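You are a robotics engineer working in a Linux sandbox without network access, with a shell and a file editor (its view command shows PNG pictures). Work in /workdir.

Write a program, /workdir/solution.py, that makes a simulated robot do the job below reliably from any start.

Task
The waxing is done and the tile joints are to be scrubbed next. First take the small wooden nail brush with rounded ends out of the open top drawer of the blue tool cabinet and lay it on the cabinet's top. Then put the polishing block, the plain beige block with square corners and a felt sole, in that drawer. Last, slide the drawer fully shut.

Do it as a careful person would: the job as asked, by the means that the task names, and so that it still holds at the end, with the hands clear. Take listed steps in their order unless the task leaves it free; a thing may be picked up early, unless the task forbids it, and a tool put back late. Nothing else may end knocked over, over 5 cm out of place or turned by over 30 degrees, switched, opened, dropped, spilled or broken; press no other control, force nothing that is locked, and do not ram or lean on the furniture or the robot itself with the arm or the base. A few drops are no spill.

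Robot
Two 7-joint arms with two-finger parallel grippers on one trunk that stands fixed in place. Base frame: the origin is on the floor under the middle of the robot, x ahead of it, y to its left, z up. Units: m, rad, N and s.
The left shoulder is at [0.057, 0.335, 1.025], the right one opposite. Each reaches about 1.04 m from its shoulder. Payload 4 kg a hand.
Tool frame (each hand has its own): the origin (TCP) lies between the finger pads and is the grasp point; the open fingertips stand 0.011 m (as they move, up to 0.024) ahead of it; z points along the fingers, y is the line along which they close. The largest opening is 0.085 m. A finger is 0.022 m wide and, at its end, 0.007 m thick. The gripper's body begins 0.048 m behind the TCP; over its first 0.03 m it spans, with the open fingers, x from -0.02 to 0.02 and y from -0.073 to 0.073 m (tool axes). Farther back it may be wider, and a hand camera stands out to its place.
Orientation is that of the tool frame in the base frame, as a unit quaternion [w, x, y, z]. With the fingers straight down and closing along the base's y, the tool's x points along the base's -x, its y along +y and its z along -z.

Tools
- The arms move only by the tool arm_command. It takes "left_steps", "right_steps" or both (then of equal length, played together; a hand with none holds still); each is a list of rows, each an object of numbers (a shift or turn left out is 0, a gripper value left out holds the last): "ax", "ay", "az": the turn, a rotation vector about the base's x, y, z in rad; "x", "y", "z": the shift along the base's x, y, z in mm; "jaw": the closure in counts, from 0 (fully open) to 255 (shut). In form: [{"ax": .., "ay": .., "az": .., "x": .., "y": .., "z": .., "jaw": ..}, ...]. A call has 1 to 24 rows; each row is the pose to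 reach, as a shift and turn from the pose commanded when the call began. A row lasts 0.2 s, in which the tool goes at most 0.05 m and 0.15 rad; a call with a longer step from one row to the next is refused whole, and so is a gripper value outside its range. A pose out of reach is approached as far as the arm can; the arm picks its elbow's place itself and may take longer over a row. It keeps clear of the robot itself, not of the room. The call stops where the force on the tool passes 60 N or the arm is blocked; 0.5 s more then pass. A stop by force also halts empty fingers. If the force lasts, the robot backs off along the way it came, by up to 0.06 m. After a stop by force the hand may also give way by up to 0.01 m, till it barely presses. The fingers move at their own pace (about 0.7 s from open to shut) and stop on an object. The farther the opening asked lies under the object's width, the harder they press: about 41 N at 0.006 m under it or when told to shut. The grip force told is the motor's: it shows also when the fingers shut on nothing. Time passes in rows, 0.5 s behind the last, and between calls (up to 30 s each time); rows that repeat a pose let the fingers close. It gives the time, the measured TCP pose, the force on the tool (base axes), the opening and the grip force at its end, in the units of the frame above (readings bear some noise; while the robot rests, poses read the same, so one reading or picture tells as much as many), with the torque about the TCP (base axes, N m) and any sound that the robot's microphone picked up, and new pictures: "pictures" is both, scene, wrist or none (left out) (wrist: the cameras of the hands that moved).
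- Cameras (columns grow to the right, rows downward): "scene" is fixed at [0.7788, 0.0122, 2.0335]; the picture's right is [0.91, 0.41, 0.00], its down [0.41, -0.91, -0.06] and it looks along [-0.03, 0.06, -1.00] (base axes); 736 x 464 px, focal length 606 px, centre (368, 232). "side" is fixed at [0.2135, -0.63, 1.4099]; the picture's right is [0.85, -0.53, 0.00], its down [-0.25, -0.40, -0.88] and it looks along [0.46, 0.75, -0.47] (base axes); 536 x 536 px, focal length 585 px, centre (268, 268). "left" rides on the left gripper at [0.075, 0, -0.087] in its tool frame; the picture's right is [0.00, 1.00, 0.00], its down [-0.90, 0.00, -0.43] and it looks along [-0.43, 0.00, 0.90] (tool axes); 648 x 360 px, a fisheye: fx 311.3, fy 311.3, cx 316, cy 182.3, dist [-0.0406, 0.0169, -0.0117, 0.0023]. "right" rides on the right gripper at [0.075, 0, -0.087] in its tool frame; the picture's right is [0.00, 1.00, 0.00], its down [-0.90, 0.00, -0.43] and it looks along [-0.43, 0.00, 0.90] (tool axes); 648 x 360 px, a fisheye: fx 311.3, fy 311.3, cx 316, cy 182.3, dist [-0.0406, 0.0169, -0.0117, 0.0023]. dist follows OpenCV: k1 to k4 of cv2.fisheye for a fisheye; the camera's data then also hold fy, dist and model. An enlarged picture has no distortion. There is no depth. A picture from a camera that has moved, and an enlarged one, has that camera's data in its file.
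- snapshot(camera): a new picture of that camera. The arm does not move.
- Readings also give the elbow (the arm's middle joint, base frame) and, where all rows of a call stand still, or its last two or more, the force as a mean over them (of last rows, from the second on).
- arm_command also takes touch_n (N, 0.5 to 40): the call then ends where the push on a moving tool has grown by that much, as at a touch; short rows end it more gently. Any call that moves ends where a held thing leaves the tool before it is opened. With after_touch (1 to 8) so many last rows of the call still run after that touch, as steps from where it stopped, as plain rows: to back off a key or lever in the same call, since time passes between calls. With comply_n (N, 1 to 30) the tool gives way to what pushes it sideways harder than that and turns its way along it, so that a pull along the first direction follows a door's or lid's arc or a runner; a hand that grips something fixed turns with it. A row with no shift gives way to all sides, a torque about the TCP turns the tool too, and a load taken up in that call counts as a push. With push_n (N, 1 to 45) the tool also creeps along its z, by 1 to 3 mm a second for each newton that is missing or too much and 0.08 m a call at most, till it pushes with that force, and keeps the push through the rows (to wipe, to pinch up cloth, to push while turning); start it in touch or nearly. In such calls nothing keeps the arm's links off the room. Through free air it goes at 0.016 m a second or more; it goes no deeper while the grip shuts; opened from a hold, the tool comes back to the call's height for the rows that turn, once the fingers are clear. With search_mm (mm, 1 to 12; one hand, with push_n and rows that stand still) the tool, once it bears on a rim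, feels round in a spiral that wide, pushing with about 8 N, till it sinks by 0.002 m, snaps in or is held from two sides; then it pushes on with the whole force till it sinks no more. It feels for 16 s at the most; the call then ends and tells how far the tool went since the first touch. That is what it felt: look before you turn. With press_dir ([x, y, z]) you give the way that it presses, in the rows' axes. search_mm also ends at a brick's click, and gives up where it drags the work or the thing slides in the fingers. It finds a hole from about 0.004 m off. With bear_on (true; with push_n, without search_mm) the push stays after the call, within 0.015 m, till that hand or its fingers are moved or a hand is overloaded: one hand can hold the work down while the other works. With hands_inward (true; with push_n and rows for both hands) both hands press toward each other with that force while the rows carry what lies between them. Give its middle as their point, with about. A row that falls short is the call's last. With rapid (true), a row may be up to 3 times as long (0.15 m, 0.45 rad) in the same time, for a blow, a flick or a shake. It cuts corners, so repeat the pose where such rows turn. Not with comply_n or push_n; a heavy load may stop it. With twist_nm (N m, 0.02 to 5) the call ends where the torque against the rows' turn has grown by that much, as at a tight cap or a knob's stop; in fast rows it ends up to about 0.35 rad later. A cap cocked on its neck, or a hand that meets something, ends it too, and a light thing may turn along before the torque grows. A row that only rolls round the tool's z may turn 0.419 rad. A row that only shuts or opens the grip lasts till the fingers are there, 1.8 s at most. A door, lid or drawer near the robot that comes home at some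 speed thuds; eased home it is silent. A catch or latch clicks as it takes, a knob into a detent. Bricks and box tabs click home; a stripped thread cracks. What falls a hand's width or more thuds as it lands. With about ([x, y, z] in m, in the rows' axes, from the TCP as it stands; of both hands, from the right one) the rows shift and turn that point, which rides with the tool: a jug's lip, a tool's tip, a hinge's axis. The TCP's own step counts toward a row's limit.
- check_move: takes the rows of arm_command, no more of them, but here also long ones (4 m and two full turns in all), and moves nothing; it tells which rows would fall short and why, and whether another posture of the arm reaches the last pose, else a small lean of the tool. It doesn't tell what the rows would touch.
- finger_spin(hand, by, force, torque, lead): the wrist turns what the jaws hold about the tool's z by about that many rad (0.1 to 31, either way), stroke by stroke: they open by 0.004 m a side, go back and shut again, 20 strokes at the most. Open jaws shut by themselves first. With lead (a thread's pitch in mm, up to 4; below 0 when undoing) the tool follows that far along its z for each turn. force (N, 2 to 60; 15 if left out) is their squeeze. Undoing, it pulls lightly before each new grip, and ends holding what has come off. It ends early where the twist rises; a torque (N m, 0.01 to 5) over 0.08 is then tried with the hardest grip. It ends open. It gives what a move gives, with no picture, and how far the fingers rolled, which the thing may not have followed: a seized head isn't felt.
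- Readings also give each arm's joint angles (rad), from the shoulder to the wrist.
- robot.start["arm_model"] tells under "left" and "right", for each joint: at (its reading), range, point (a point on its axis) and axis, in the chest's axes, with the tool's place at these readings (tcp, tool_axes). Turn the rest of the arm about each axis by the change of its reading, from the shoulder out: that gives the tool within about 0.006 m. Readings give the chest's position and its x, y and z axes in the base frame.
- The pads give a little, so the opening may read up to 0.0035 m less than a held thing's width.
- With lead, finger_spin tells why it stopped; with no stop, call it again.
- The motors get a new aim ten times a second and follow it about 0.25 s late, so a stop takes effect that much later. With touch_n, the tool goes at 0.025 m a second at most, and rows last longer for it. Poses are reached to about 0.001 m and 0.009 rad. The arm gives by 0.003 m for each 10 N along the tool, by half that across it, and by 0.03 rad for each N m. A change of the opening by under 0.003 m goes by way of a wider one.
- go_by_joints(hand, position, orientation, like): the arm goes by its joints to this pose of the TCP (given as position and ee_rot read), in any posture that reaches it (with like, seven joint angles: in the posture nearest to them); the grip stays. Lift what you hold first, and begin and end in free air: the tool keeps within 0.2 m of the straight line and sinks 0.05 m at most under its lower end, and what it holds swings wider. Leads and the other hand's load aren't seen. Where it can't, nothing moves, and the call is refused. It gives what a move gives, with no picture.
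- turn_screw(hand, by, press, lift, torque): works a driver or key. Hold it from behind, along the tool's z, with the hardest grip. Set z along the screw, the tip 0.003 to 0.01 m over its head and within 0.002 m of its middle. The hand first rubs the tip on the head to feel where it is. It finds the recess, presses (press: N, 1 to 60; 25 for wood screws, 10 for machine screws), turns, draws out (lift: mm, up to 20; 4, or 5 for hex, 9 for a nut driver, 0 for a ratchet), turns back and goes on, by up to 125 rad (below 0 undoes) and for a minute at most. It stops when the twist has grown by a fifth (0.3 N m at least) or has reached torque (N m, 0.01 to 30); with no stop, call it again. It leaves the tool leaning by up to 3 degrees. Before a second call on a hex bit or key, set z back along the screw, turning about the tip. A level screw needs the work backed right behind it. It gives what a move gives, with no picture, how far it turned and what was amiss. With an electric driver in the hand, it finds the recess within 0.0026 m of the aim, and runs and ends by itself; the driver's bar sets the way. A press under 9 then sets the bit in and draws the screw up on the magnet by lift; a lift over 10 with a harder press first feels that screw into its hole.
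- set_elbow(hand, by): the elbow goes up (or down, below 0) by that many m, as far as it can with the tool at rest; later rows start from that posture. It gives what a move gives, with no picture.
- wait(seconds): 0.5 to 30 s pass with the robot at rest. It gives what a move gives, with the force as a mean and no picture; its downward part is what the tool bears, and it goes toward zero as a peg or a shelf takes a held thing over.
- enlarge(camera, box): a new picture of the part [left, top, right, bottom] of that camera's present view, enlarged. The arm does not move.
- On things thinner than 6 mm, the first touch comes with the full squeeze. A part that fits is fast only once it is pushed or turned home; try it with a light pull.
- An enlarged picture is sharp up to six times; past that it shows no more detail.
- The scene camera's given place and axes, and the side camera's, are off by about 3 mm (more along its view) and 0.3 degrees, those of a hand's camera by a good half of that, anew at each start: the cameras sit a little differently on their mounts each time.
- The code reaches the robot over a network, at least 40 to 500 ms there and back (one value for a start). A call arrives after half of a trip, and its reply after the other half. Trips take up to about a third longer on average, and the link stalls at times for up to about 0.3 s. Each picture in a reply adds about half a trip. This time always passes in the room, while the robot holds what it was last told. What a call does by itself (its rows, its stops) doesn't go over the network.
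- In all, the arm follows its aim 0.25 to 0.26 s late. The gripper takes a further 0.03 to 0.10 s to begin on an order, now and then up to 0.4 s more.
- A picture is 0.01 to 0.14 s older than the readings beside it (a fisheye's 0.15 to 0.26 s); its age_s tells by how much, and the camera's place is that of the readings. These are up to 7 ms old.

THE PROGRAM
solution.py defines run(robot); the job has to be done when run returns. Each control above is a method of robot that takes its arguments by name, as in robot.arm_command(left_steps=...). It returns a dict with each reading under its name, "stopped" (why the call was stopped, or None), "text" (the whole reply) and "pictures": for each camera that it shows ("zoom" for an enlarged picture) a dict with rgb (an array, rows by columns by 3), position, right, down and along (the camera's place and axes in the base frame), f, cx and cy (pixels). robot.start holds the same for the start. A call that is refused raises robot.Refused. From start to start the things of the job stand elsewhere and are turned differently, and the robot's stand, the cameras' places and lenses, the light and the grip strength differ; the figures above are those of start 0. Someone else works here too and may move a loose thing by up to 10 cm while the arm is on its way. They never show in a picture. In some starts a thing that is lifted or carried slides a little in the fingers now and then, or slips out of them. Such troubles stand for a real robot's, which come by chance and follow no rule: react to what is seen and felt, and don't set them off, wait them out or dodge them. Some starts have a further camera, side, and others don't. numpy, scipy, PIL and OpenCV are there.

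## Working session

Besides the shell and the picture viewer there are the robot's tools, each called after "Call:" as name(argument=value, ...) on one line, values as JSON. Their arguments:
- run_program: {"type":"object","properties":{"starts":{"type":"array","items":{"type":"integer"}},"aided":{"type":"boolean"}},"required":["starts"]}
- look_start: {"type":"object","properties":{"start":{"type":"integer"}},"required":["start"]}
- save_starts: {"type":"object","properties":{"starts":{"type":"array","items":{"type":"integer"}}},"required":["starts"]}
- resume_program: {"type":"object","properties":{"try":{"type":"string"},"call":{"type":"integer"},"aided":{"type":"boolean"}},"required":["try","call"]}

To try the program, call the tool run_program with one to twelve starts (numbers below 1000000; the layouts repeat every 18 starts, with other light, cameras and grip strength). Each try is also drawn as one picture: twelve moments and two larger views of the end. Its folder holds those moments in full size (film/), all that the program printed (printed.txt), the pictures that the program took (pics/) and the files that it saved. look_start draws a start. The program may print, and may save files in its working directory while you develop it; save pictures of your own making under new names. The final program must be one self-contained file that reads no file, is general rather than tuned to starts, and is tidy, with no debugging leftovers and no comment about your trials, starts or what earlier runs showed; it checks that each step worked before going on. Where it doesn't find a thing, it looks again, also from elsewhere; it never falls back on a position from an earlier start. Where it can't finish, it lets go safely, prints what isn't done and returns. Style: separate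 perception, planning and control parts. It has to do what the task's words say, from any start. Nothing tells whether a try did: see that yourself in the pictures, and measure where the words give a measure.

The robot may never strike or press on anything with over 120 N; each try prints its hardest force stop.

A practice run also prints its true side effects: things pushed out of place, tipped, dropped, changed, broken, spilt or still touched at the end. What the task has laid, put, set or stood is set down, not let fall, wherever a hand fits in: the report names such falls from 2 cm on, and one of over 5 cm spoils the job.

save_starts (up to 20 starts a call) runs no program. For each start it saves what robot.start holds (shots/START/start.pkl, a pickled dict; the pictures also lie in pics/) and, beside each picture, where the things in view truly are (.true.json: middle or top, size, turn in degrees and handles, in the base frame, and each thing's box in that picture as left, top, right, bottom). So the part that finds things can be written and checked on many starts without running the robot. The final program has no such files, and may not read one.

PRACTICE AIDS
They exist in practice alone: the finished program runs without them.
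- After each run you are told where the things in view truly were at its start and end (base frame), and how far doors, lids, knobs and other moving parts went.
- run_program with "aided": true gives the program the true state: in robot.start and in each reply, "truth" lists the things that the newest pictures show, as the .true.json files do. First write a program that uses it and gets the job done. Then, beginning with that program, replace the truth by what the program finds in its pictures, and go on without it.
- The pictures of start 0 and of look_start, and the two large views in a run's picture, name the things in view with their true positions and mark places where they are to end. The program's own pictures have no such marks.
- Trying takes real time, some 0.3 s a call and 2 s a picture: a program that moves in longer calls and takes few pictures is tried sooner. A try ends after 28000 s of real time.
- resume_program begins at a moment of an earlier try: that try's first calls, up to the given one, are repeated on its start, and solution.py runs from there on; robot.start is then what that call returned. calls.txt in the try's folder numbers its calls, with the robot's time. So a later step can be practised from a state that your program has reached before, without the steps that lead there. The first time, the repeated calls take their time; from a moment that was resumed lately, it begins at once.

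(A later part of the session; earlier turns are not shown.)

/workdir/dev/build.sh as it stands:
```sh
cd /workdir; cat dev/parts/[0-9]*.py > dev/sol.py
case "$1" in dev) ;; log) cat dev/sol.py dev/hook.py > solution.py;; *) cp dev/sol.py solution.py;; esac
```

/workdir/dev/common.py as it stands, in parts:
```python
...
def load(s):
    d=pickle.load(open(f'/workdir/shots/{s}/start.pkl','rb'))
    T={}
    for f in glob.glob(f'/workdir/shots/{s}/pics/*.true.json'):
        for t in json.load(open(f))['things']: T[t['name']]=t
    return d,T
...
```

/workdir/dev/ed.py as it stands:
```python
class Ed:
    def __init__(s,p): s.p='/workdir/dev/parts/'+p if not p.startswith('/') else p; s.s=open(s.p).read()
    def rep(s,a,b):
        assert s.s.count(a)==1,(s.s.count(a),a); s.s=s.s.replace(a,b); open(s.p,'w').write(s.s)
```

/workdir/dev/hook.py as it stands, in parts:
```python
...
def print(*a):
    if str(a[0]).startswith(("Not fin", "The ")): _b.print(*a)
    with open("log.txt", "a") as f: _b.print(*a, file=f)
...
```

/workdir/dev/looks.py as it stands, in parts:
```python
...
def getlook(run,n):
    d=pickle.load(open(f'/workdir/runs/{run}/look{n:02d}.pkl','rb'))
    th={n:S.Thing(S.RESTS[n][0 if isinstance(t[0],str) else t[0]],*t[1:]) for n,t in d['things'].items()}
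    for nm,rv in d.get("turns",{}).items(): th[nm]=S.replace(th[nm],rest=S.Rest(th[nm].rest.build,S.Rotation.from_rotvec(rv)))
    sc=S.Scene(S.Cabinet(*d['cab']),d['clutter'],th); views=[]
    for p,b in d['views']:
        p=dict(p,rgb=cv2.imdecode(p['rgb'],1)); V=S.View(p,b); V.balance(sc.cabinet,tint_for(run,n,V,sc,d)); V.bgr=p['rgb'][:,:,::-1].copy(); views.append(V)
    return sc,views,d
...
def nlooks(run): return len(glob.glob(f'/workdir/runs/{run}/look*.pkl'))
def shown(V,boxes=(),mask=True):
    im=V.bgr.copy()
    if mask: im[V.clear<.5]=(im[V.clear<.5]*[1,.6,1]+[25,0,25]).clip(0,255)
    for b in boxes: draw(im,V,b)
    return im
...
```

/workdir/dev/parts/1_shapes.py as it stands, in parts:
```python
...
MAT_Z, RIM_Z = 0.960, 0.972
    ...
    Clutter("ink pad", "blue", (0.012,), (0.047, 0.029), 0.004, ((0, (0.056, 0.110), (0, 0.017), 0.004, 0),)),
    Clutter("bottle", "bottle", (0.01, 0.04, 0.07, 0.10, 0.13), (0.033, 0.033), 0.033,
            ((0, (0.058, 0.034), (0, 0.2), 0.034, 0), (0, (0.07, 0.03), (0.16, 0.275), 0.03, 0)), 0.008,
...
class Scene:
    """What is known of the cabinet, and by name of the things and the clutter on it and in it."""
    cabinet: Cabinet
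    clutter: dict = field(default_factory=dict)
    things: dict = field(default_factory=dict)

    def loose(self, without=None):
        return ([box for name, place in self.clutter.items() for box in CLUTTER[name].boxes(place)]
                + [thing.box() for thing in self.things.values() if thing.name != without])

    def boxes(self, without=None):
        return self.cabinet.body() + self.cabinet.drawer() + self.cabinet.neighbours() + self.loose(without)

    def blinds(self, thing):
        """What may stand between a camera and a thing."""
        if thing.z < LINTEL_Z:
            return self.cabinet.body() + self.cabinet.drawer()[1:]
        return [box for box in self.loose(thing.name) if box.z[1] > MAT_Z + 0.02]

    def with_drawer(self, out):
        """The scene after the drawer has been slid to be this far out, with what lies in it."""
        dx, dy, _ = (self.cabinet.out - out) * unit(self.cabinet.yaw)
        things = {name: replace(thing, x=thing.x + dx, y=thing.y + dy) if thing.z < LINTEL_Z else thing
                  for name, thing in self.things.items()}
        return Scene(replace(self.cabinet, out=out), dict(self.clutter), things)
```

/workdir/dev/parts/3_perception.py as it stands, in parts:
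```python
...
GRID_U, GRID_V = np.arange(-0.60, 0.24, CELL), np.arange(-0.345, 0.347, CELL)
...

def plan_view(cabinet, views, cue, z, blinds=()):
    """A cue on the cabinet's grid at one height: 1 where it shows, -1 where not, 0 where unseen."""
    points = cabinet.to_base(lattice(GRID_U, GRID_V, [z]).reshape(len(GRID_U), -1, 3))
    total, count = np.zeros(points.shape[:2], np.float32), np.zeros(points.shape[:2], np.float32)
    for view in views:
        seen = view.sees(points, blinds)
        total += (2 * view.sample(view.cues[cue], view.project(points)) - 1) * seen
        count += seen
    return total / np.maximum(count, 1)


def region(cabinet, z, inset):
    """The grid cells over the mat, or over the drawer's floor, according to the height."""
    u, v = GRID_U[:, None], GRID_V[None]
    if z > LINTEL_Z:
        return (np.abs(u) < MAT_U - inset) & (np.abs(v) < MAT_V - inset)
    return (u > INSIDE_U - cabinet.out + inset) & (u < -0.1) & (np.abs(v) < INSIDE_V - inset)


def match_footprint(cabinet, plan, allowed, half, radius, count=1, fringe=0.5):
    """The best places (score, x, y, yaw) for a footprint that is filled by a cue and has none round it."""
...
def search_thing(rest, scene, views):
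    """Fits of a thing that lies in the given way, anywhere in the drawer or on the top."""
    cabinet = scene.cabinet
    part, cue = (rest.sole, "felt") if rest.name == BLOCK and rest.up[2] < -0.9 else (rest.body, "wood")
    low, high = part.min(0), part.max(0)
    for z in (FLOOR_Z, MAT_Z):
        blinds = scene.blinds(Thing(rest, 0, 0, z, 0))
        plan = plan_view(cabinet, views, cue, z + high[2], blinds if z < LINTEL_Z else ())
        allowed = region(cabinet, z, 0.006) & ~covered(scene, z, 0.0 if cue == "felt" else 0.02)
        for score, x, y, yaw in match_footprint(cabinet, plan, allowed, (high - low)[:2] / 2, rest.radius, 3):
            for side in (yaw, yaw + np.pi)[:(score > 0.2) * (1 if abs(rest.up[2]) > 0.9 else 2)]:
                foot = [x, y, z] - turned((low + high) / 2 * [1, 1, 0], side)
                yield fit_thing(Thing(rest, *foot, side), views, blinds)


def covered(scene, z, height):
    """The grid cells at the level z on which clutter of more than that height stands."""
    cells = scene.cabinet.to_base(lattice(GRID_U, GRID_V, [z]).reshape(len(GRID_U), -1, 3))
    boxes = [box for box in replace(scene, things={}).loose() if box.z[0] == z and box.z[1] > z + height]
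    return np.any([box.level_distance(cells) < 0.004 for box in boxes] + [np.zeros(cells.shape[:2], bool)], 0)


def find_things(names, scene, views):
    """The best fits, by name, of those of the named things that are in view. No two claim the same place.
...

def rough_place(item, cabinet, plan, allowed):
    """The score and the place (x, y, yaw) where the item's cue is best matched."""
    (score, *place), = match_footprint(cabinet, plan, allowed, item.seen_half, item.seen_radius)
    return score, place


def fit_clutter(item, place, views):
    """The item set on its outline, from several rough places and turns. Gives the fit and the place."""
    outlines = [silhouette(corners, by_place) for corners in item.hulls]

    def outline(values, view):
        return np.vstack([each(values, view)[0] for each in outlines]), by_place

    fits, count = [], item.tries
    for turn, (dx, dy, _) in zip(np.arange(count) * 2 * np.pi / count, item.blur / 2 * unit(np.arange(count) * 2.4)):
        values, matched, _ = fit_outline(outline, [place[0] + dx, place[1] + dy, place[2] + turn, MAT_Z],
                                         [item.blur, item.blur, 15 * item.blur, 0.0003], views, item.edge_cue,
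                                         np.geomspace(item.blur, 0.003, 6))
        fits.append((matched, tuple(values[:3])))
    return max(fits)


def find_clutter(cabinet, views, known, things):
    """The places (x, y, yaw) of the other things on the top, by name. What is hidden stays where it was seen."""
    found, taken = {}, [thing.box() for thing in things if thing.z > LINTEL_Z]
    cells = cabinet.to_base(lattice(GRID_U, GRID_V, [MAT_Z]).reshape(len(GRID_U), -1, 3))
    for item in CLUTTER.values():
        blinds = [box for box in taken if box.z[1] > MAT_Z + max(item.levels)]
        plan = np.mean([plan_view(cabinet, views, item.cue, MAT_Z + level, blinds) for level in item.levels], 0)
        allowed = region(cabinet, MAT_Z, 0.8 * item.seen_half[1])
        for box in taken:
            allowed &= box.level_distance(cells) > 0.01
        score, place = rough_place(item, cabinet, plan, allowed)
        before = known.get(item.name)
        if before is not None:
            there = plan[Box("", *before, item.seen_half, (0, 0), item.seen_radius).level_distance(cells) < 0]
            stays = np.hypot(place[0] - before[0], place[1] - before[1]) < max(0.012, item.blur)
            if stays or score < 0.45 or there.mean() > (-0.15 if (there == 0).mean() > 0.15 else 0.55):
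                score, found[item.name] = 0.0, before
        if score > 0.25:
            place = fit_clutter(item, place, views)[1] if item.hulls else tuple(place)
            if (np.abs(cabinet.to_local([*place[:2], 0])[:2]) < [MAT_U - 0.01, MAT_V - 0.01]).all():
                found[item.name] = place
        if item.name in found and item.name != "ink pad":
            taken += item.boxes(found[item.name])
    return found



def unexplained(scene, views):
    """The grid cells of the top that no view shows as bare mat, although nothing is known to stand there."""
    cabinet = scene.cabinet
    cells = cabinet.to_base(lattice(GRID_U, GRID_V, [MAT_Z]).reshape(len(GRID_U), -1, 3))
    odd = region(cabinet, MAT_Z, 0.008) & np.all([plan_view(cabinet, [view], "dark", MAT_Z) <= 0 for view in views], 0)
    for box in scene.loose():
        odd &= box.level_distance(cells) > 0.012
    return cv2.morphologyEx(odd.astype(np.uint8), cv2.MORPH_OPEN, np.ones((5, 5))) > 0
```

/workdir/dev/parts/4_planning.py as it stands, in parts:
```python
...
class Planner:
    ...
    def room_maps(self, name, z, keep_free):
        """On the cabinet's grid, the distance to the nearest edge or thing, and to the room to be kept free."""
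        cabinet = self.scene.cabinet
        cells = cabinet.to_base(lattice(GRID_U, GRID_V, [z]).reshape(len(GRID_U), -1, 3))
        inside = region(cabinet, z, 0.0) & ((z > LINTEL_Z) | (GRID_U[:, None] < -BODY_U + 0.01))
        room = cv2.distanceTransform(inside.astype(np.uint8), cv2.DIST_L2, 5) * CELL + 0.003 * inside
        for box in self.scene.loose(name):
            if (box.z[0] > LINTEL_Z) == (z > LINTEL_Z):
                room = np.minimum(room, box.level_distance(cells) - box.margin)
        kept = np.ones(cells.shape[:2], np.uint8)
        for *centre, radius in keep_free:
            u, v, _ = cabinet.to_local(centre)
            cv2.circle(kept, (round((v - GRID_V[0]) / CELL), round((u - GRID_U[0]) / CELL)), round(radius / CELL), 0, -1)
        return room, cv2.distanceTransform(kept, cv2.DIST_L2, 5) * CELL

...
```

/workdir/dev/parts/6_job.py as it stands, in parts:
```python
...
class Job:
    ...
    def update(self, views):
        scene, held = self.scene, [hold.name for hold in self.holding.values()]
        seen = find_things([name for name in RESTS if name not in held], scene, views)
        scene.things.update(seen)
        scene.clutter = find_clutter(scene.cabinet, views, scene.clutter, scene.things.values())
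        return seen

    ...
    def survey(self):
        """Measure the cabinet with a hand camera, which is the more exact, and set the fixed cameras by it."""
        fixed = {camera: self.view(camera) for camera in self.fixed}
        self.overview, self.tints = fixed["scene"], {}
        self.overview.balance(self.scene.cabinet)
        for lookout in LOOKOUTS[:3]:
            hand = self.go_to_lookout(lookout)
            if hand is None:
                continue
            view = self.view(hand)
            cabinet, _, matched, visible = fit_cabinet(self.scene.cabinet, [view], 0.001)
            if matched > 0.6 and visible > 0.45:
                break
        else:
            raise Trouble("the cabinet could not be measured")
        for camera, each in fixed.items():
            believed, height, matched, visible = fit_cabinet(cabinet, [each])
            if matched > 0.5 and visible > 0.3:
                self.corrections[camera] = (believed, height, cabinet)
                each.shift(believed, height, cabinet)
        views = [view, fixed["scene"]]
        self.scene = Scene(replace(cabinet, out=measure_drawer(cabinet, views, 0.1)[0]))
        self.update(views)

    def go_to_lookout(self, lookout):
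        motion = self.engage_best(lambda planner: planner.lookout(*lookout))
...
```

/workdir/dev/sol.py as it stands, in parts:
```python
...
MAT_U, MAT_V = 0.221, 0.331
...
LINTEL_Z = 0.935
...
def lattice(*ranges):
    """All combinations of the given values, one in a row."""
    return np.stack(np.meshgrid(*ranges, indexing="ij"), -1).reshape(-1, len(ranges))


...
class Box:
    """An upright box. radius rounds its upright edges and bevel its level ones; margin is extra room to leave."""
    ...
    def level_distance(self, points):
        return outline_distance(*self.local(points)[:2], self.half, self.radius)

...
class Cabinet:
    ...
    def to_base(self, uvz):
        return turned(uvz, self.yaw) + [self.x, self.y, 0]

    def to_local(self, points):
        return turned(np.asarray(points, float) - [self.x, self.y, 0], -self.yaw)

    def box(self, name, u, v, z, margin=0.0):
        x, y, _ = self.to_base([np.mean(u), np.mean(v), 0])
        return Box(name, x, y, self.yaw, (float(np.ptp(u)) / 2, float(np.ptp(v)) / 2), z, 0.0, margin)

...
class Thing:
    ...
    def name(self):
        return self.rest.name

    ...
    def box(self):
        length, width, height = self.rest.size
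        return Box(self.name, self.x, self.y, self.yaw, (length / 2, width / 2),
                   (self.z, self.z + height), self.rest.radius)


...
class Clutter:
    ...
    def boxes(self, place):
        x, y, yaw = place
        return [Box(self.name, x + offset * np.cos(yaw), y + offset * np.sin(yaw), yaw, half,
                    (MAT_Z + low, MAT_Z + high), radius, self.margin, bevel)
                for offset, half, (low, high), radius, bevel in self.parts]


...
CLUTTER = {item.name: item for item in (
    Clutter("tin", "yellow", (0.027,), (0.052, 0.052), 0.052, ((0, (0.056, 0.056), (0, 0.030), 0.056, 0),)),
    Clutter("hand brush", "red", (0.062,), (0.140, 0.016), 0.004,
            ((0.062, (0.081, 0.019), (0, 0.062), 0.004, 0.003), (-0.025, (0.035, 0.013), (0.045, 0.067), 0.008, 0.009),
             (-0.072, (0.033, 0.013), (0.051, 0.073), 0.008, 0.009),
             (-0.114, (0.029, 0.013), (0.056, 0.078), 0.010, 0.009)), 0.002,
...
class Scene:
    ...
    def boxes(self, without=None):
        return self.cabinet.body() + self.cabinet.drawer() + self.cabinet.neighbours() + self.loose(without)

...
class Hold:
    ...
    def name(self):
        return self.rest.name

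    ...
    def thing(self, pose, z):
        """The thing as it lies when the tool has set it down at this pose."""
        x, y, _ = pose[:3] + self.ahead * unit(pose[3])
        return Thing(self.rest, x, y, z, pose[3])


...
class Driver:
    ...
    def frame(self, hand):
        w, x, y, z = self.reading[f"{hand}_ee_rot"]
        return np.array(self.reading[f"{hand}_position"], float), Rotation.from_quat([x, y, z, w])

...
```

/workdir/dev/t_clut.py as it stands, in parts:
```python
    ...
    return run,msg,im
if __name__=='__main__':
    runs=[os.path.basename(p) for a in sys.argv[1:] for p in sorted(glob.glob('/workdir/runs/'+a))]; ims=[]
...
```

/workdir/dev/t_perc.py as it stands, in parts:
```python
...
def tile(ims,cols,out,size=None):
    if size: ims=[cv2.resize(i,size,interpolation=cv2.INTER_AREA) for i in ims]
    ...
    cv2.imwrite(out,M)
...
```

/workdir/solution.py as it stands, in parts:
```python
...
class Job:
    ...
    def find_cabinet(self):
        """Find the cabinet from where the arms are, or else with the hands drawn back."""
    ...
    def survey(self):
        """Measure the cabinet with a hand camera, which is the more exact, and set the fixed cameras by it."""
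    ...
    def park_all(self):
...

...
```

View /workdir/dev/m0.png

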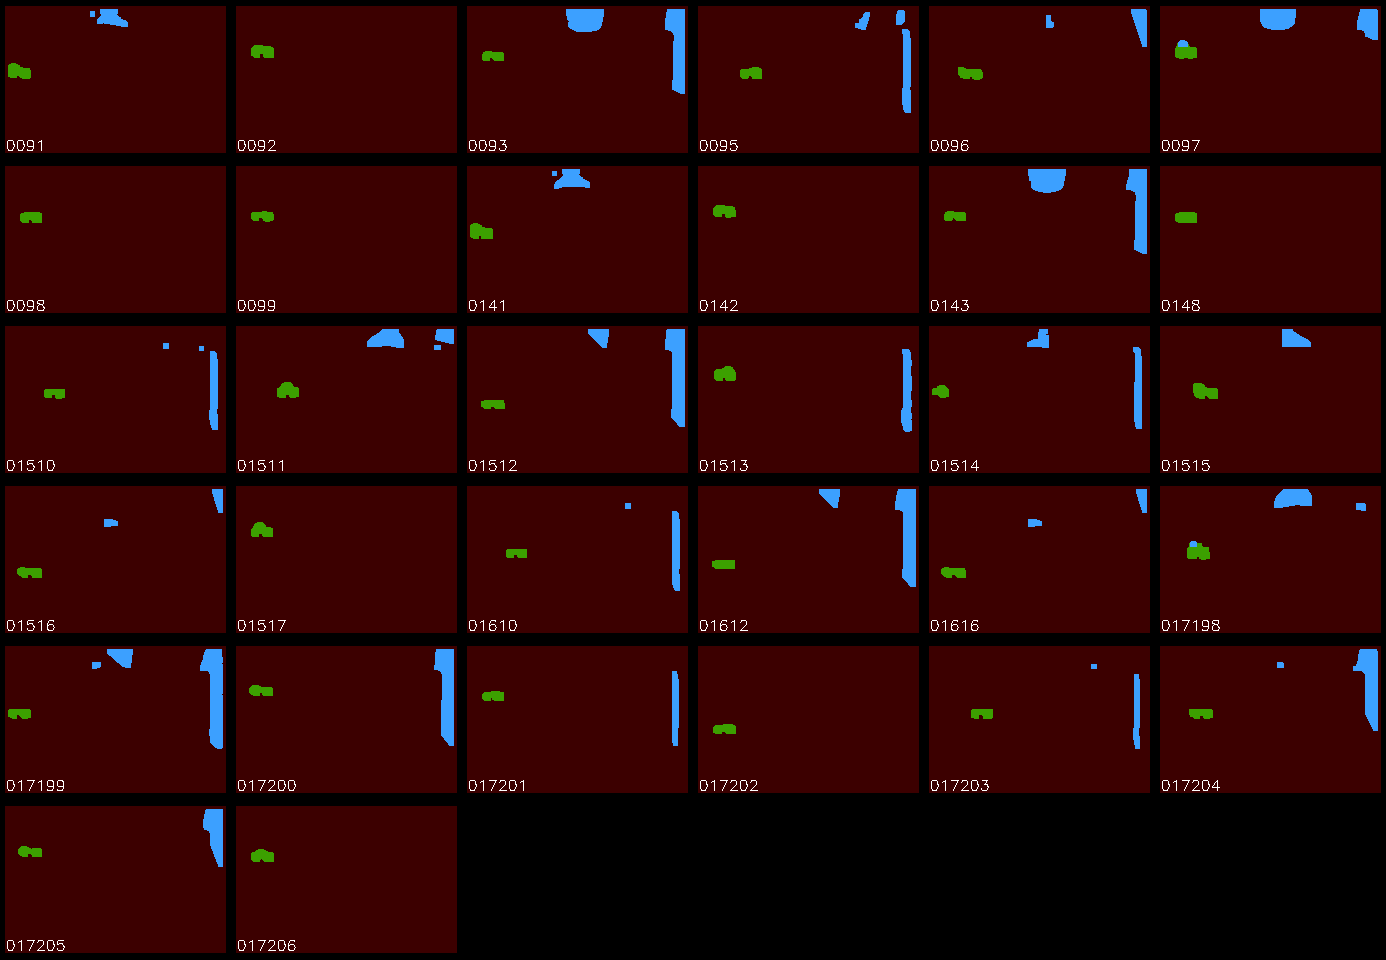

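```bash
cd /workdir; export OMP_NUM_THREADS=1; cat > dev/t_x.py <<'E'
from looks import *
ims=[]
for run in ('014_start3','009_start7'):
    sc,views,d=getlook(run,2); item=S.CLUTTER['bottle']; c=sc.cabinet
    plan=np.mean([S.plan_view(c,views,item.cue,.96+l) for l in item.levels],0)
    score,place=S.rough_place(item,c,plan,S.region(c,.96,.8*.033)); m,fit=S.fit_clutter(item,place,views)
    print(run,score,c.to_local([*place[:2],0]),m,c.to_local([*fit[:2],0]),np.degrees(fit[2]),'tin',c.to_local([*d['clutter'].get('tin',(0,0))[:2],0]))
    for V in views: ims.append(shown(V,item.boxes(fit)))
    ims.append(cv2.resize(np.dstack([(plan[::-1,::-1][:160]*127+128).astype(np.uint8)]*3),None,fx=2,fy=2))
tile(ims,3,'dev/m0.png')
E
python dev/t_x.py
```

```text
014_start3 0.23514502 [-0.1  0.2  0. ] 0.31666666666666665 [-0.1  0.2  0. ] 301.4859251537647 tin [-1.  -0.1  0. ]
009_start7 0.29034838 [-0.1  0.2  0. ] 0.23333333333333334 [-0.1  0.2  0. ] 310.758758195362 tin [-1.  -0.1  0. ]
```

View /workdir/dev/m0.png

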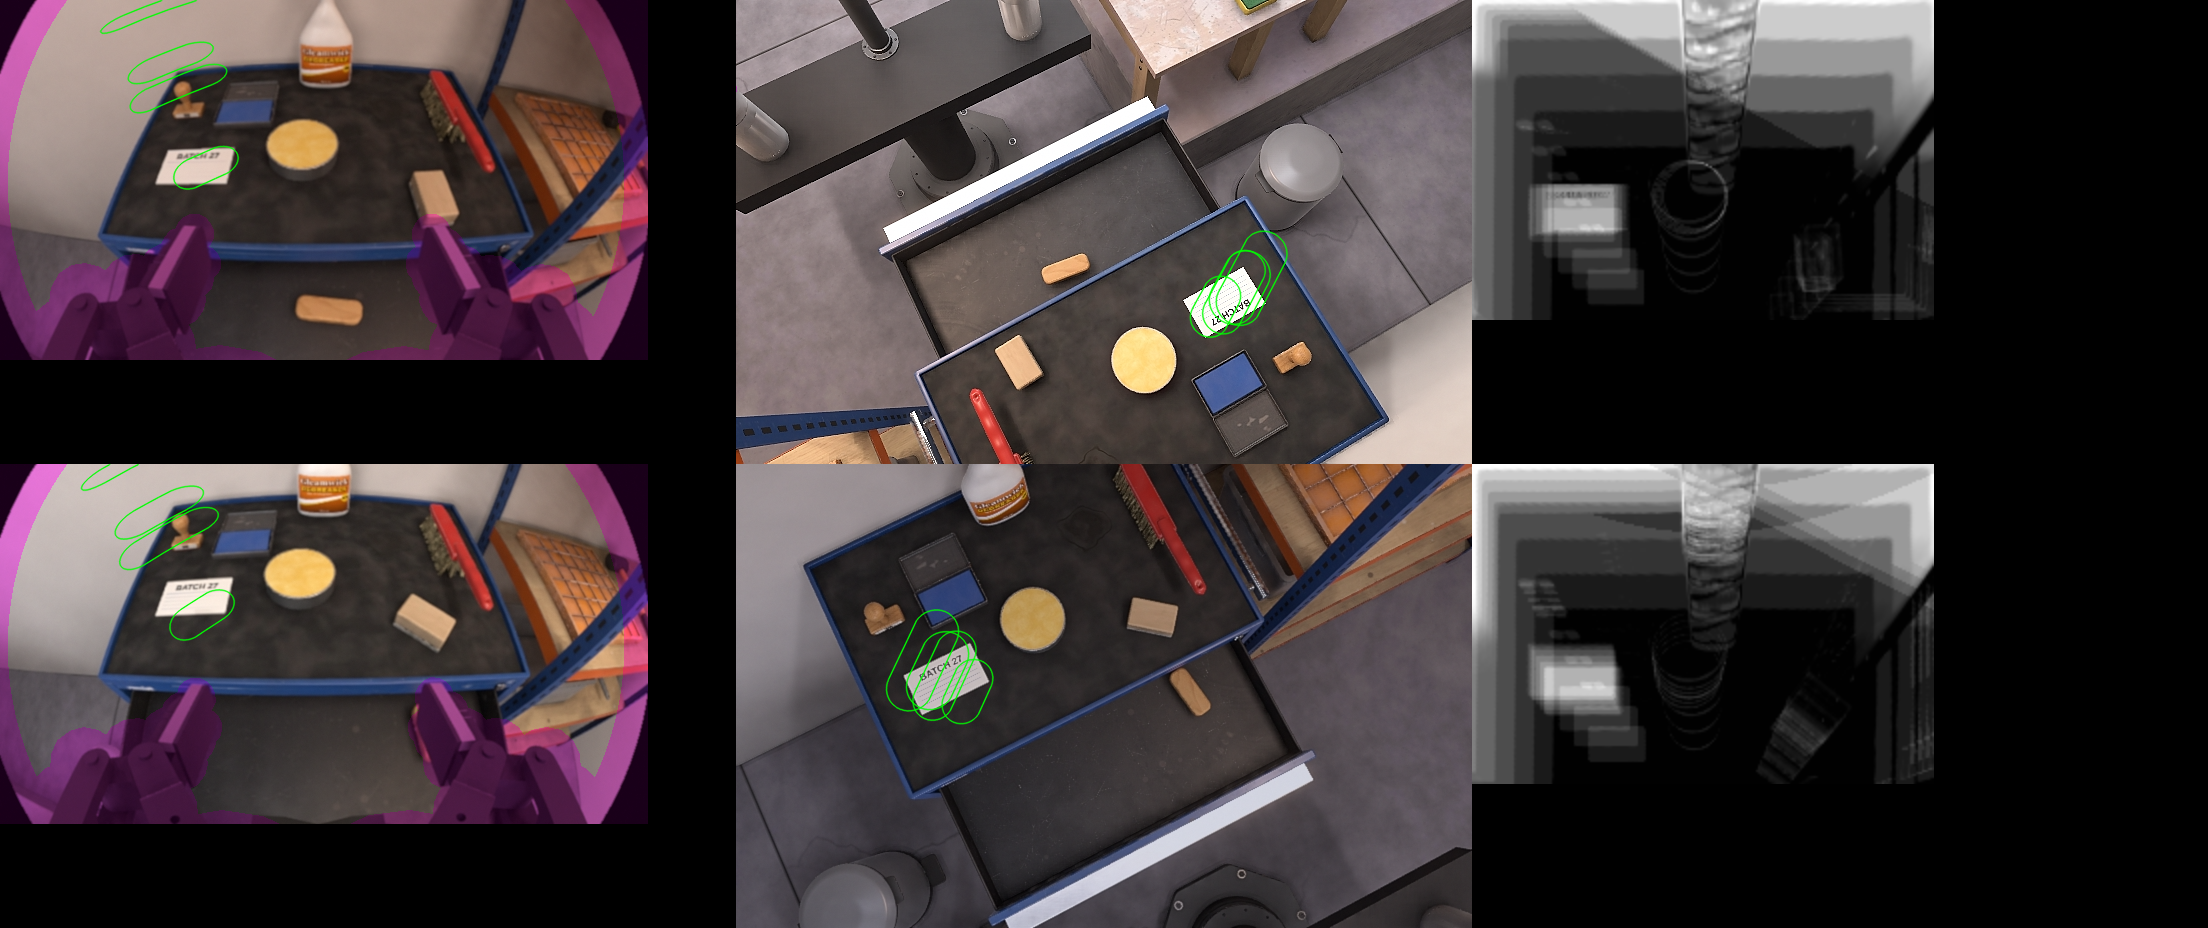

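```bash
cd /workdir; export OMP_NUM_THREADS=1; cat > dev/t_x.py <<'E'
from looks import *
import multiprocessing as mp
def one(a):
    run,n=a
    sc,views,d=getlook(run,n); item=S.CLUTTER['bottle']; c=sc.cabinet
    cl=S.find_clutter(c,views,{},[]); cells=c.to_base(S.lattice(S.GRID_U,S.GRID_V,[.96]).reshape(len(S.GRID_U),-1,3))
    al=S.region(c,.96,.8*.033)
    for k in ('tin','card','hand brush'):
        for b in S.CLUTTER[k].boxes(cl[k]) if k in cl else (): al&=b.level_distance(cells)>.01
    plan=np.mean([S.plan_view(c,views,item.cue,.96+l) for l in item.levels],0)
    score,place=S.rough_place(item,c,plan,al); m,fit=S.fit_clutter(item,place,views)
    err=np.linalg.norm(c.to_local([*fit[:2],0])[:2]-c.to_local([*cl['tin'][:2],0])[:2]-(.219,-.041))*1000
    return n,round(float(score),2),round(float(m),2),round(err)
runs=[os.path.basename(p) for a in ('009*','01[4-7]*') for p in sorted(glob.glob('/workdir/runs/'+a))]
R=mp.Pool(2).map(one,[(r,n) for r in runs for n in (1,2)])
for n in (1,2): print(n,sorted(r[1:] for r in R if r[0]==n))
E
python dev/t_x.py
```

```text
1 [(0.14, 0.51, 313), (0.14, 0.51, 313), (0.32, 0.89, 3), (0.36, 0.82, 2), (0.38, 0.67, 4), (0.38, 0.71, 3), (0.38, 0.87, 2), (0.38, 0.87, 2), (0.4, 0.69, 2), (0.41, 0.71, 4), (0.43, 0.66, 0), (0.43, 0.69, 2), (0.44, 0.72, 2), (0.45, 0.74, 1), (0.46, 0.7, 4), (0.46, 0.7, 4), (0.46, 0.72, 3), (0.47, 0.71, 5), (0.48, 0.66, 15), (0.48, 0.66, 15), (0.49, 0.71, 1), (0.51, 0.72, 14), (0.51, 0.73, 19), (0.51, 0.73, 19), (0.52, 0.69, 5), (0.54, 0.57, 6), (0.54, 0.57, 6), (0.54, 0.59, 4), (0.56, 0.61, 12), (0.62, 0.81, 3), (0.62, 0.81, 3), (0.65, 1.0, 3)]
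2 [(0.16, 0.49, 349), (0.21, 0.31, 148), (0.23, 0.75, 3), (0.25, 0.55, 3), (0.26, 0.5, 0), (0.27, 0.43, 4), (0.27, 0.65, 3), (0.28, 0.59, 2), (0.28, 0.6, 2), (0.28, 0.63, 2), (0.29, 0.55, 2), (0.29, 0.55, 4), (0.29, 0.6, 3), (0.3, 0.57, 2), (0.3, 0.6, 2), (0.3, 0.65, 4), (0.31, 0.52, 3), (0.31, 0.6, 3), (0.31, 0.62, 4), (0.33, 0.6, 2), (0.34, 0.57, 1), (0.34, 0.64, 2), (0.34, 0.65, 4), (0.35, 0.54, 4), (0.35, 0.55, 8), (0.35, 0.63, 2), (0.37, 0.54, 2), (0.37, 0.54, 2), (0.37, 0.58, 2), (0.39, 0.66, 3), (0.4, 0.69, 3), (0.42, 0.73, 2)]
```

```bash
cd /workdir; export OMP_NUM_THREADS=1; cat > dev/t_x.py <<'E'
from looks import *
import multiprocessing as mp
VAR=[((.01,.04,.07,.10,.13),'mean'),((.01,.03,.05),'mean'),((.01,.04,.07),'mean'),((.01,.04,.07,.10,.13),'min'),((.01,.04,.07),'min'),((.005,.02,.035),'mean')]
def one(a):
    run,n=a
    sc,views,d=getlook(run,n); item=S.CLUTTER['bottle']; c=sc.cabinet
    cl=S.find_clutter(c,views,{},[]); cells=c.to_base(S.lattice(S.GRID_U,S.GRID_V,[.96]).reshape(len(S.GRID_U),-1,3))
    al=S.region(c,.96,.8*.033); out=[]
    for k in ('tin','card','hand brush'):
        for b in S.CLUTTER[k].boxes(cl[k]) if k in cl else (): al&=b.level_distance(cells)>.01
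    true=c.to_local([*cl['tin'][:2],0])[:2]+(.219,-.041)
    for lv,how in VAR:
        plan=getattr(np,how)([S.plan_view(c,views,item.cue,.96+l) for l in lv],0)
        score,place=S.rough_place(item,c,plan,al); far=np.hypot(S.GRID_U[:,None]-true[0],S.GRID_V[None]-true[1])>.07
        s2,_=S.rough_place(item,c,plan,al&far); s1,p1=S.rough_place(item,c,plan,al&~far)
        out.append((s1,s2,np.linalg.norm(c.to_local([*p1[:2],0])[:2]-true)*1000))
    return n,out
runs=[os.path.basename(p) for a in ('009*','01[4-7]*') for p in sorted(glob.glob('/workdir/runs/'+a))]
R=mp.Pool(2).map(one,[(r,n) for r in runs for n in (1,2)]); np.set_printoptions(precision=2,suppress=True)
for n in (1,2):
    A=np.array([r[1] for r in R if r[0]==n])
    for k,v in enumerate(VAR): print(n,v,'true',np.sort(A[:,k,0])[[0,1,2,3,16]],'false',np.sort(A[:,k,1])[[16,-3,-2,-1]],'err',np.sort(A[:,k,2])[[16,-4,-3,-2,-1]].round())
E
python dev/t_x.py
```

```text
1 ((0.01, 0.04, 0.07, 0.1, 0.13), 'mean') true [0.05 0.05 0.32 0.36 0.46] false [0.31 0.36 0.37 0.38] err [22. 33. 43. 62. 62.]
1 ((0.01, 0.03, 0.05), 'mean') true [0.06 0.06 0.25 0.38 0.56] false [0.33 0.44 0.45 0.48] err [24. 48. 52. 55. 61.]
1 ((0.01, 0.04, 0.07), 'mean') true [0.06 0.06 0.33 0.43 0.51] false [0.33 0.4  0.42 0.45] err [22. 51. 52. 67. 67.]
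1 ((0.01, 0.04, 0.07, 0.1, 0.13), 'min') true [-0.01  0.07  0.07  0.22  0.37] false [0.06 0.18 0.31 0.31] err [25. 38. 49. 54. 54.]
1 ((0.01, 0.04, 0.07), 'min') true [0.07 0.07 0.13 0.32 0.53] false [0.15 0.29 0.36 0.41] err [25. 48. 50. 54. 54.]
1 ((0.005, 0.02, 0.035), 'mean') true [0.06 0.06 0.18 0.33 0.58] false [0.34 0.51 0.51 0.52] err [25. 58. 58. 58. 63.]
2 ((0.01, 0.04, 0.07, 0.1, 0.13), 'mean') true [0.13 0.19 0.23 0.25 0.31] false [0.2  0.27 0.27 0.28] err [22. 48. 51. 62. 70.]
2 ((0.01, 0.03, 0.05), 'mean') true [0.15 0.21 0.22 0.22 0.3 ] false [0.1  0.19 0.2  0.23] err [23. 34. 42. 50. 60.]
2 ((0.01, 0.04, 0.07), 'mean') true [0.11 0.12 0.14 0.18 0.27] false [0.12 0.23 0.23 0.24] err [24. 43. 47. 53. 53.]
2 ((0.01, 0.04, 0.07, 0.1, 0.13), 'min') true [-0.2  -0.19  0.06  0.09  0.16] false [-0.02  0.07  0.09  0.14] err [24. 30. 42. 47. 48.]
2 ((0.01, 0.04, 0.07), 'min') true [-0.19 -0.18  0.09  0.1   0.17] false [0.01 0.09 0.11 0.14] err [24. 36. 47. 55. 57.]
2 ((0.005, 0.02, 0.035), 'mean') true [0.18 0.26 0.27 0.28 0.36] false [0.08 0.16 0.18 0.22] err [23. 37. 37. 44. 58.]
```

```bash
cd /workdir; export OMP_NUM_THREADS=1; cat > dev/t_x.py <<'E'
from looks import *
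import multiprocessing as mp
L1,L2=(.005,.02,.035),(.005,.02,.035,.06)
VAR=[(L1,(.033,.033)),(L1,(.05,.03)),(L2,(.033,.033)),(L2,(.05,.03)),((.005,.015),(.05,.03))]
def one(a):
    run,n=a
    sc,views,d=getlook(run,n); item=S.CLUTTER['bottle']; c=sc.cabinet; th=S.find_things(list(S.RESTS),sc,views).values()
    cl=S.find_clutter(c,views,{},th); cells=c.to_base(S.lattice(S.GRID_U,S.GRID_V,[.96]).reshape(len(S.GRID_U),-1,3))
    al=S.region(c,.96,.8*.033); out=[]
    for b in [t.box() for t in th]+[b for k in ('tin','card','hand brush') if k in cl for b in S.CLUTTER[k].boxes(cl[k])]: al&=b.level_distance(cells)>.01
    true=c.to_local([*cl['tin'][:2],0])[:2]+(.219,-.041)
    for lv,half in VAR:
        item=S.replace(item,seen_half=half,seen_radius=half[1])
        plan=np.mean([S.plan_view(c,views,item.cue,.96+l) for l in lv],0)
        far=np.hypot(S.GRID_U[:,None]-true[0],S.GRID_V[None]-true[1])>.07
        s2,_=S.rough_place(item,c,plan,al&far); s1,p1=S.rough_place(item,c,plan,al&~far)
        m,f=S.fit_clutter(item,p1,views)
        out.append((s1,s2,np.linalg.norm(c.to_local([*f[:2],0])[:2]-true)*1000))
    return n,out
runs=[os.path.basename(p) for a in ('009*','01[4-7]*') for p in sorted(glob.glob('/workdir/runs/'+a))]
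R=mp.Pool(2).map(one,[(r,n) for r in runs for n in (1,2)]); np.set_printoptions(precision=2,suppress=True)
for n in (1,2):
    A=np.array([r[1] for r in R if r[0]==n])
    for k,v in enumerate(VAR): print(n,v,'true',np.sort(A[:,k,0])[[0,1,2,3,16]],'false',np.sort(A[:,k,1])[[16,-3,-2,-1]],'err',np.sort(A[:,k,2])[[16,-4,-3,-2,-1]].round(),'wrong',(A[:,k,1]>A[:,k,0]).sum())
E
python dev/t_x.py
```

```text
1 ((0.005, 0.02, 0.035), (0.033, 0.033)) true [0.06 0.06 0.18 0.33 0.58] false [0.34 0.51 0.51 0.52] err [  3.  21.  21. 110. 110.] wrong 0
1 ((0.005, 0.02, 0.035), (0.05, 0.03)) true [0.08 0.08 0.34 0.39 0.62] false [0.42 0.54 0.57 0.61] err [ 4. 22. 44. 88. 88.] wrong 0
1 ((0.005, 0.02, 0.035, 0.06), (0.033, 0.033)) true [0.06 0.06 0.25 0.38 0.54] false [0.34 0.43 0.44 0.47] err [ 4. 22. 22. 44. 44.] wrong 2
1 ((0.005, 0.02, 0.035, 0.06), (0.05, 0.03)) true [0.08 0.08 0.35 0.39 0.59] false [0.41 0.5  0.51 0.55] err [ 3. 22. 42. 42. 44.] wrong 2
1 ((0.005, 0.015), (0.05, 0.03)) true [0.09 0.09 0.34 0.39 0.64] false [0.42 0.61 0.65 0.66] err [ 4. 22. 36. 36. 38.] wrong 1
2 ((0.005, 0.02, 0.035), (0.033, 0.033)) true [0.18 0.26 0.27 0.28 0.36] false [0.07 0.16 0.18 0.22] err [ 2.  3.  4.  4. 10.] wrong 0
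2 ((0.005, 0.02, 0.035), (0.05, 0.03)) true [0.25 0.28 0.3  0.32 0.39] false [0.12 0.21 0.22 0.26] err [ 2.  4.  4.  4. 10.] wrong 0
2 ((0.005, 0.02, 0.035, 0.06), (0.033, 0.033)) true [0.13 0.19 0.19 0.21 0.3 ] false [0.11 0.2  0.21 0.23] err [ 2.  4.  4.  4. 10.] wrong 0
2 ((0.005, 0.02, 0.035, 0.06), (0.05, 0.03)) true [0.18 0.23 0.24 0.25 0.33] false [0.13 0.24 0.25 0.27] err [ 2.  4.  4.  4. 10.] wrong 1
2 ((0.005, 0.015), (0.05, 0.03)) true [0.31 0.34 0.34 0.34 0.45] false [0.1  0.25 0.26 0.3 ] err [3. 4. 4. 4. 8.] wrong 0
```

```bash
cd /workdir; export OMP_NUM_THREADS=1; python - <<'E'
import sys; sys.path.insert(0,'dev')
from ed import Ed
e=Ed('1_shapes.py')
e.rep('''(0.01, 0.04, 0.07, 0.10, 0.13), (0.033, 0.033), 0.033,''','''(0.005, 0.015), (0.05, 0.03), 0.03,''')
e.rep('''    """What is known of the cabinet, and by name of the things and the clutter on it and in it."""
    cabinet: Cabinet
    clutter: dict = field(default_factory=dict)
    things: dict = field(default_factory=dict)
''','''    """What is known of the cabinet, and by name of the things and the clutter on it and in it.

    odd marks the cells of the cabinet's grid where something unknown may stand on the top.
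    """
    cabinet: Cabinet
    clutter: dict = field(default_factory=dict)
    things: dict = field(default_factory=dict)
    odd: np.ndarray = np.False_
''')
e.rep("return Scene(replace(self.cabinet, out=out), dict(self.clutter), things)","return replace(self, cabinet=replace(self.cabinet, out=out), clutter=dict(self.clutter), things=things)")
e=Ed('3_perception.py')
e.rep('''def plan_view(cabinet, views, cue, z, blinds=()):
    """A cue on the cabinet's grid at one height: 1 where it shows, -1 where not, 0 where unseen."""
    points = cabinet.to_base(lattice(GRID_U, GRID_V, [z]).reshape(len(GRID_U), -1, 3))
''','''def grid_cells(cabinet, z):
    """The middles of the cells of the cabinet's grid at one height, in the base frame."""
    return cabinet.to_base(lattice(GRID_U, GRID_V, [z]).reshape(len(GRID_U), -1, 3))


def plan_view(cabinet, views, cue, z, blinds=()):
    """A cue on the cabinet's grid at one height: 1 where it shows, -1 where not, 0 where unseen."""
    points = grid_cells(cabinet, z)
''')
e.rep("cells = scene.cabinet.to_base(lattice(GRID_U, GRID_V, [z]).reshape(len(GRID_U), -1, 3))","cells = grid_cells(scene.cabinet, z)")
e.s=e.s.replace("cells = cabinet.to_base(lattice(GRID_U, GRID_V, [MAT_Z]).reshape(len(GRID_U), -1, 3))","cells = grid_cells(cabinet, MAT_Z)"); e.rep("    cabinet = scene.cabinet\n    cells = grid_cells(cabinet, MAT_Z)\n    odd","    cabinet, cells = scene.cabinet, grid_cells(scene.cabinet, MAT_Z)\n    odd")
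e=Ed('4_planning.py')
e.rep("cells = cabinet.to_base(lattice(GRID_U, GRID_V, [z]).reshape(len(GRID_U), -1, 3))","cells = grid_cells(cabinet, z)")
e.rep("        kept = np.ones(cells.shape[:2], np.uint8)\n","        kept = np.where(inside & self.scene.odd, 0, 1).astype(np.uint8)\n")
e=Ed('6_job.py')
e.rep('''0.1)[0]))
        self.update(views)
''','''0.1)[0]))
        self.update(views)
        self.scene.odd = unexplained(self.scene, views)
''')
E
sh dev/build.sh dev; cat > dev/t_clut2.py <<'E'
from looks import *
import multiprocessing as mp
def one(run):
    cl={}; msg=[]
    for n in range(2,min(nlooks(run),24)+1):
        sc,views,d=getlook(run,n); sc.clutter=cl; sc.things.update(S.find_things([k for k in S.RESTS if k not in d['holding']],sc,views))
        new=S.find_clutter(sc.cabinet,views,cl,sc.things.values())
        if n==2 and len(new)<6: msg.append(f'only {list(new)}')
        for k in new:
            if n>2 and new[k]!=cl.get(k): msg.append(f'{n}:{k} {np.round(1000*np.subtract(new[k],cl.get(k,(0,0,0)))[:2])}')
        cl=new
    return run,msg
if __name__=='__main__':
    runs=[os.path.basename(p) for a in sys.argv[1:] for p in sorted(glob.glob('/workdir/runs/'+a))]
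    for run,msg in mp.Pool(2).imap(one,[r for r in runs if nlooks(r)>2]):
        if msg: print(run,msg)
E
python dev/t_clut.py '009*' '01[4-7]*'; time python dev/t_clut2.py '01[4-7]*'
```

```text
32
014_start8 ['4:bottle [12. -0.]']
015_start11 ['4:bottle [-1.  0.]', '5:bottle [-0. -0.]', '6:bottle [0. 0.]', '7:bottle [ 0. -0.]', '8:bottle [ 0. -0.]', '12:bottle [-0.  0.]', '16:bottle [-0.  0.]', '20:bottle [ 0. -0.]', '24:bottle [-0.  0.]']
015_start13 ['4:bottle [0. 0.]', '5:bottle [ 0. -0.]', '6:bottle [ 0. -0.]', '10:bottle [-0.  0.]', '11:bottle [-0. -0.]', '12:bottle [0. 0.]', '13:bottle [ 0. -0.]']
015_start14 ['4:bottle [ 25. -25.]']
015_start15 ['4:bottle [-0. -0.]', '5:bottle [-0.  0.]', '6:bottle [-0. -0.]', '7:bottle [-0.  0.]', '8:bottle [-0. -1.]', '9:bottle [0. 0.]', '13:bottle [0. 1.]']
017_start198 ['4:bottle [12. -0.]', '5:bottle [ 5. -3.]', '6:bottle [-0.  0.]', '7:bottle [-3.  2.]', '8:bottle [ 1. -1.]', '9:bottle [-14.   2.]', '10:bottle [-3.  2.]', '11:bottle [-0. -0.]', '12:bottle [17. -3.]']
017_start199 ['9:stamp [ 27. -21.]']
real	4m56.883s
user	9m23.798s
sys	0m1.751s
```

```bash
cd /workdir; export OMP_NUM_THREADS=1; python - <<'E'
import sys,re; sys.path.insert(0,'dev')
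from ed import Ed
e=Ed('3_perception.py')
a=e.s.index('def rough_place('); b=e.s.index('def fit_clutter(')
e.s=e.s[:a]+e.s[b:]
a=e.s.index('def find_clutter('); b=e.s.index('def unexplained(')
e.s=e.s[:a]+'''def search_clutter(item, cabinet, views, plan, taken, least):
    """The place (x, y, yaw) on the top, clear of the taken boxes, that matches an item well enough, or None."""
    allowed, cells = region(cabinet, MAT_Z, 0.8 * item.seen_half[1]), grid_cells(cabinet, MAT_Z)
    for box in taken:
        allowed &= box.level_distance(cells) > 0.01
    (score, *place), = match_footprint(cabinet, plan, allowed, item.seen_half, item.seen_radius)
    if score < least:
        return None
    place = fit_clutter(item, place, views) if item.hulls else tuple(place)
    return place if (np.abs(cabinet.to_local([*place[:2], 0])[:2]) < [MAT_U - 0.01, MAT_V - 0.01]).all() else None


def find_clutter(cabinet, views, known, things):
    """The places (x, y, yaw) of the other things on the top, by name. What is hidden stays where it was seen."""
    found, taken = {}, [thing.box() for thing in things if thing.z > LINTEL_Z]
    for item in CLUTTER.values():
        blinds = [box for box in taken if box.z[1] > MAT_Z + max(item.levels)]
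        plan = np.mean([plan_view(cabinet, views, item.cue, MAT_Z + level, blinds) for level in item.levels], 0)
        place = known.get(item.name)
        if place is None:
            place = search_clutter(item, cabinet, views, plan, taken, 0.25)
        else:
            footprint = Box(item.name, *place, item.seen_half, (0, 0), item.seen_radius)
            there = plan[footprint.level_distance(grid_cells(cabinet, MAT_Z)) < 0]
            if there.mean() < (-0.15 if (there == 0).mean() > 0.15 else 0.3):
                moved = search_clutter(item, cabinet, views, plan, taken, 0.45)
                if moved and np.hypot(moved[0] - place[0], moved[1] - place[1]) > max(0.012, item.blur):
                    place = moved
        if place:
            found[item.name] = place
            taken += item.boxes(place) if item.name != "ink pad" else []
    return found


'''+e.s[b:]
e.rep('''    """The item set on its outline, from several rough places and turns. Gives the fit and the place."""''','''    """The item's place when set on its outline, from several rough places and turns."""''')
e.rep("    return max(fits)\n","    return max(fits)[1]\n")
E
sh dev/build.sh dev; python dev/t_clut.py '009*' '01[4-7]*'; time python dev/t_clut2.py '01[4-7]*'
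```

```text
32
017_start199 ['9:stamp [ 27. -21.]']
real	1m51.898s
user	3m34.437s
sys	0m1.181s
```

```bash
cd /workdir
cat > dev/resume.py <<'E'


# ---- dev: resume support ----
_run = run
def run(robot):
    s0 = _pickle.load(open("/workdir/shots/0/start.pkl", "rb"))
    if "arm_model" not in robot.start:
        robot.start["arm_model"] = s0["arm_model"]
    for k in ("chest position", "chest axes"):
        if k not in robot.start: robot.start[k] = robot.wait(seconds=0.5)[k]
    robot.start["pictures"] = {"scene": None}
    def lay(self):
        self.find_cabinet(); self.park_all(); self.survey()
    Job.lay_brush = lay
    _run(robot)
E
sh dev/build.sh log; cat dev/resume.py >> solution.py; tail -2 runs/017_start205/calls.txt; tail -2 runs/016_start10/calls.txt
```

```text
95 195.9 s go_by_joints
96 198.5 s go_by_joints
71 138.1 s go_by_joints
72 140.2 s go_by_joints
```

Call:
resume_program(try="017_start205", call=96, aided=true)

```text
start 205: the program ran to its end; ended at 979 s after 276 calls; force stops 0; side effects: none; picture: runs/018_start205/film.png
truly, at the start (base frame, m): nail brush middle [0.694, -0.081, 0.869], turned -172.0 degrees; cabinet top top [0.968, 0.1, 0.96], turned -90.0 degrees; felt polishing block middle [0.832, -0.066, 0.976], turned 51.0 degrees; top cabinet drawer inside top [0.709, 0.1, 0.852], turned -90.0 degrees; top cabinet drawer middle [0.619, 0.1, 0.872], slid to 0.25 (shut 0.0, open 0.375)
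truly, at the end (base frame, m): nail brush middle [0.832, 0.042, 0.977], turned 159.0 degrees; cabinet top top [0.968, 0.1, 0.96], turned -90.0 degrees; felt polishing block middle [0.849, -0.175, 0.976], turned 44.0 degrees; top cabinet drawer inside top [0.709, 0.1, 0.852], turned -90.0 degrees; top cabinet drawer middle [0.619, 0.1, 0.872], slid to 0.25 (shut 0.0, open 0.375)
truly, parts that move: top cabinet drawer slides from 0 (shut) to 375 (open) mm: 250 at the start, 250 to 250 on the way, 250 at the end; second cabinet drawer slides from 0 (shut) to 375 (open) mm: 0 at the start, 0 to 0 on the way, 0 at the end; third cabinet drawer slides from 0 (shut) to 375 (open) mm: 0 at the start, 0 to 0 on the way, 0 at the end; fourth cabinet drawer slides from 0 (shut) to 375 (open) mm: 0 at the start, 0 to 0 on the way, 0 at the end; degreaser bottle trigger turns from 0 (shut) to 20 (open) degrees: -0 at the start, -0 to -0 on the way, -0 at the end
Not finished, as no safe way was found to move the polishing block: the polishing block is not in the drawer; the drawer is not shut.
```

Call:
resume_program(try="016_start10", call=72, aided=true)

```text
start 10: the program ran to its end; ended at 257 s after 65 calls; force stops 0; side effects: none; picture: runs/019_start10/film.png
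truly, at the start (base frame, m): nail brush middle [0.462, -0.003, 0.869], turned -122.0 degrees; cabinet top top [0.861, -0.154, 0.96], turned -135.0 degrees; felt polishing block middle [0.618, -0.141, 0.976], turned -161.0 degrees; top cabinet drawer inside top [0.678, 0.029, 0.852], turned -135.0 degrees; top cabinet drawer middle [0.615, 0.093, 0.872], slid to 0.25 (shut 0.0, open 0.375); paste wax tin middle [0.751, -0.111, 0.974], turned -45.0 degrees; hand brush middle [0.679, -0.325, 0.999], turned -45.0 degrees
truly, at the end (base frame, m): nail brush middle [0.75, -0.234, 0.977], turned -171.0 degrees; cabinet top top [0.861, -0.154, 0.96], turned -135.0 degrees; felt polishing block middle [0.714, -0.204, 0.868], turned 33.0 degrees; top cabinet drawer middle [0.791, -0.084, 0.872], slid to -0.0 (shut 0.0, open 0.375)
truly, parts that move: top cabinet drawer slides from 0 (shut) to 375 (open) mm: 250 at the start, -0 to 250 on the way, -0 at the end; second cabinet drawer slides from 0 (shut) to 375 (open) mm: 0 at the start, 0 to 0 on the way, 0 at the end; third cabinet drawer slides from 0 (shut) to 375 (open) mm: 0 at the start, 0 to 0 on the way, 0 at the end; fourth cabinet drawer slides from 0 (shut) to 375 (open) mm: 0 at the start, 0 to 0 on the way, 0 at the end; degreaser bottle trigger turns from 0 (shut) to 20 (open) degrees: -0 at the start, -0 to -0 on the way, -0 at the end
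```

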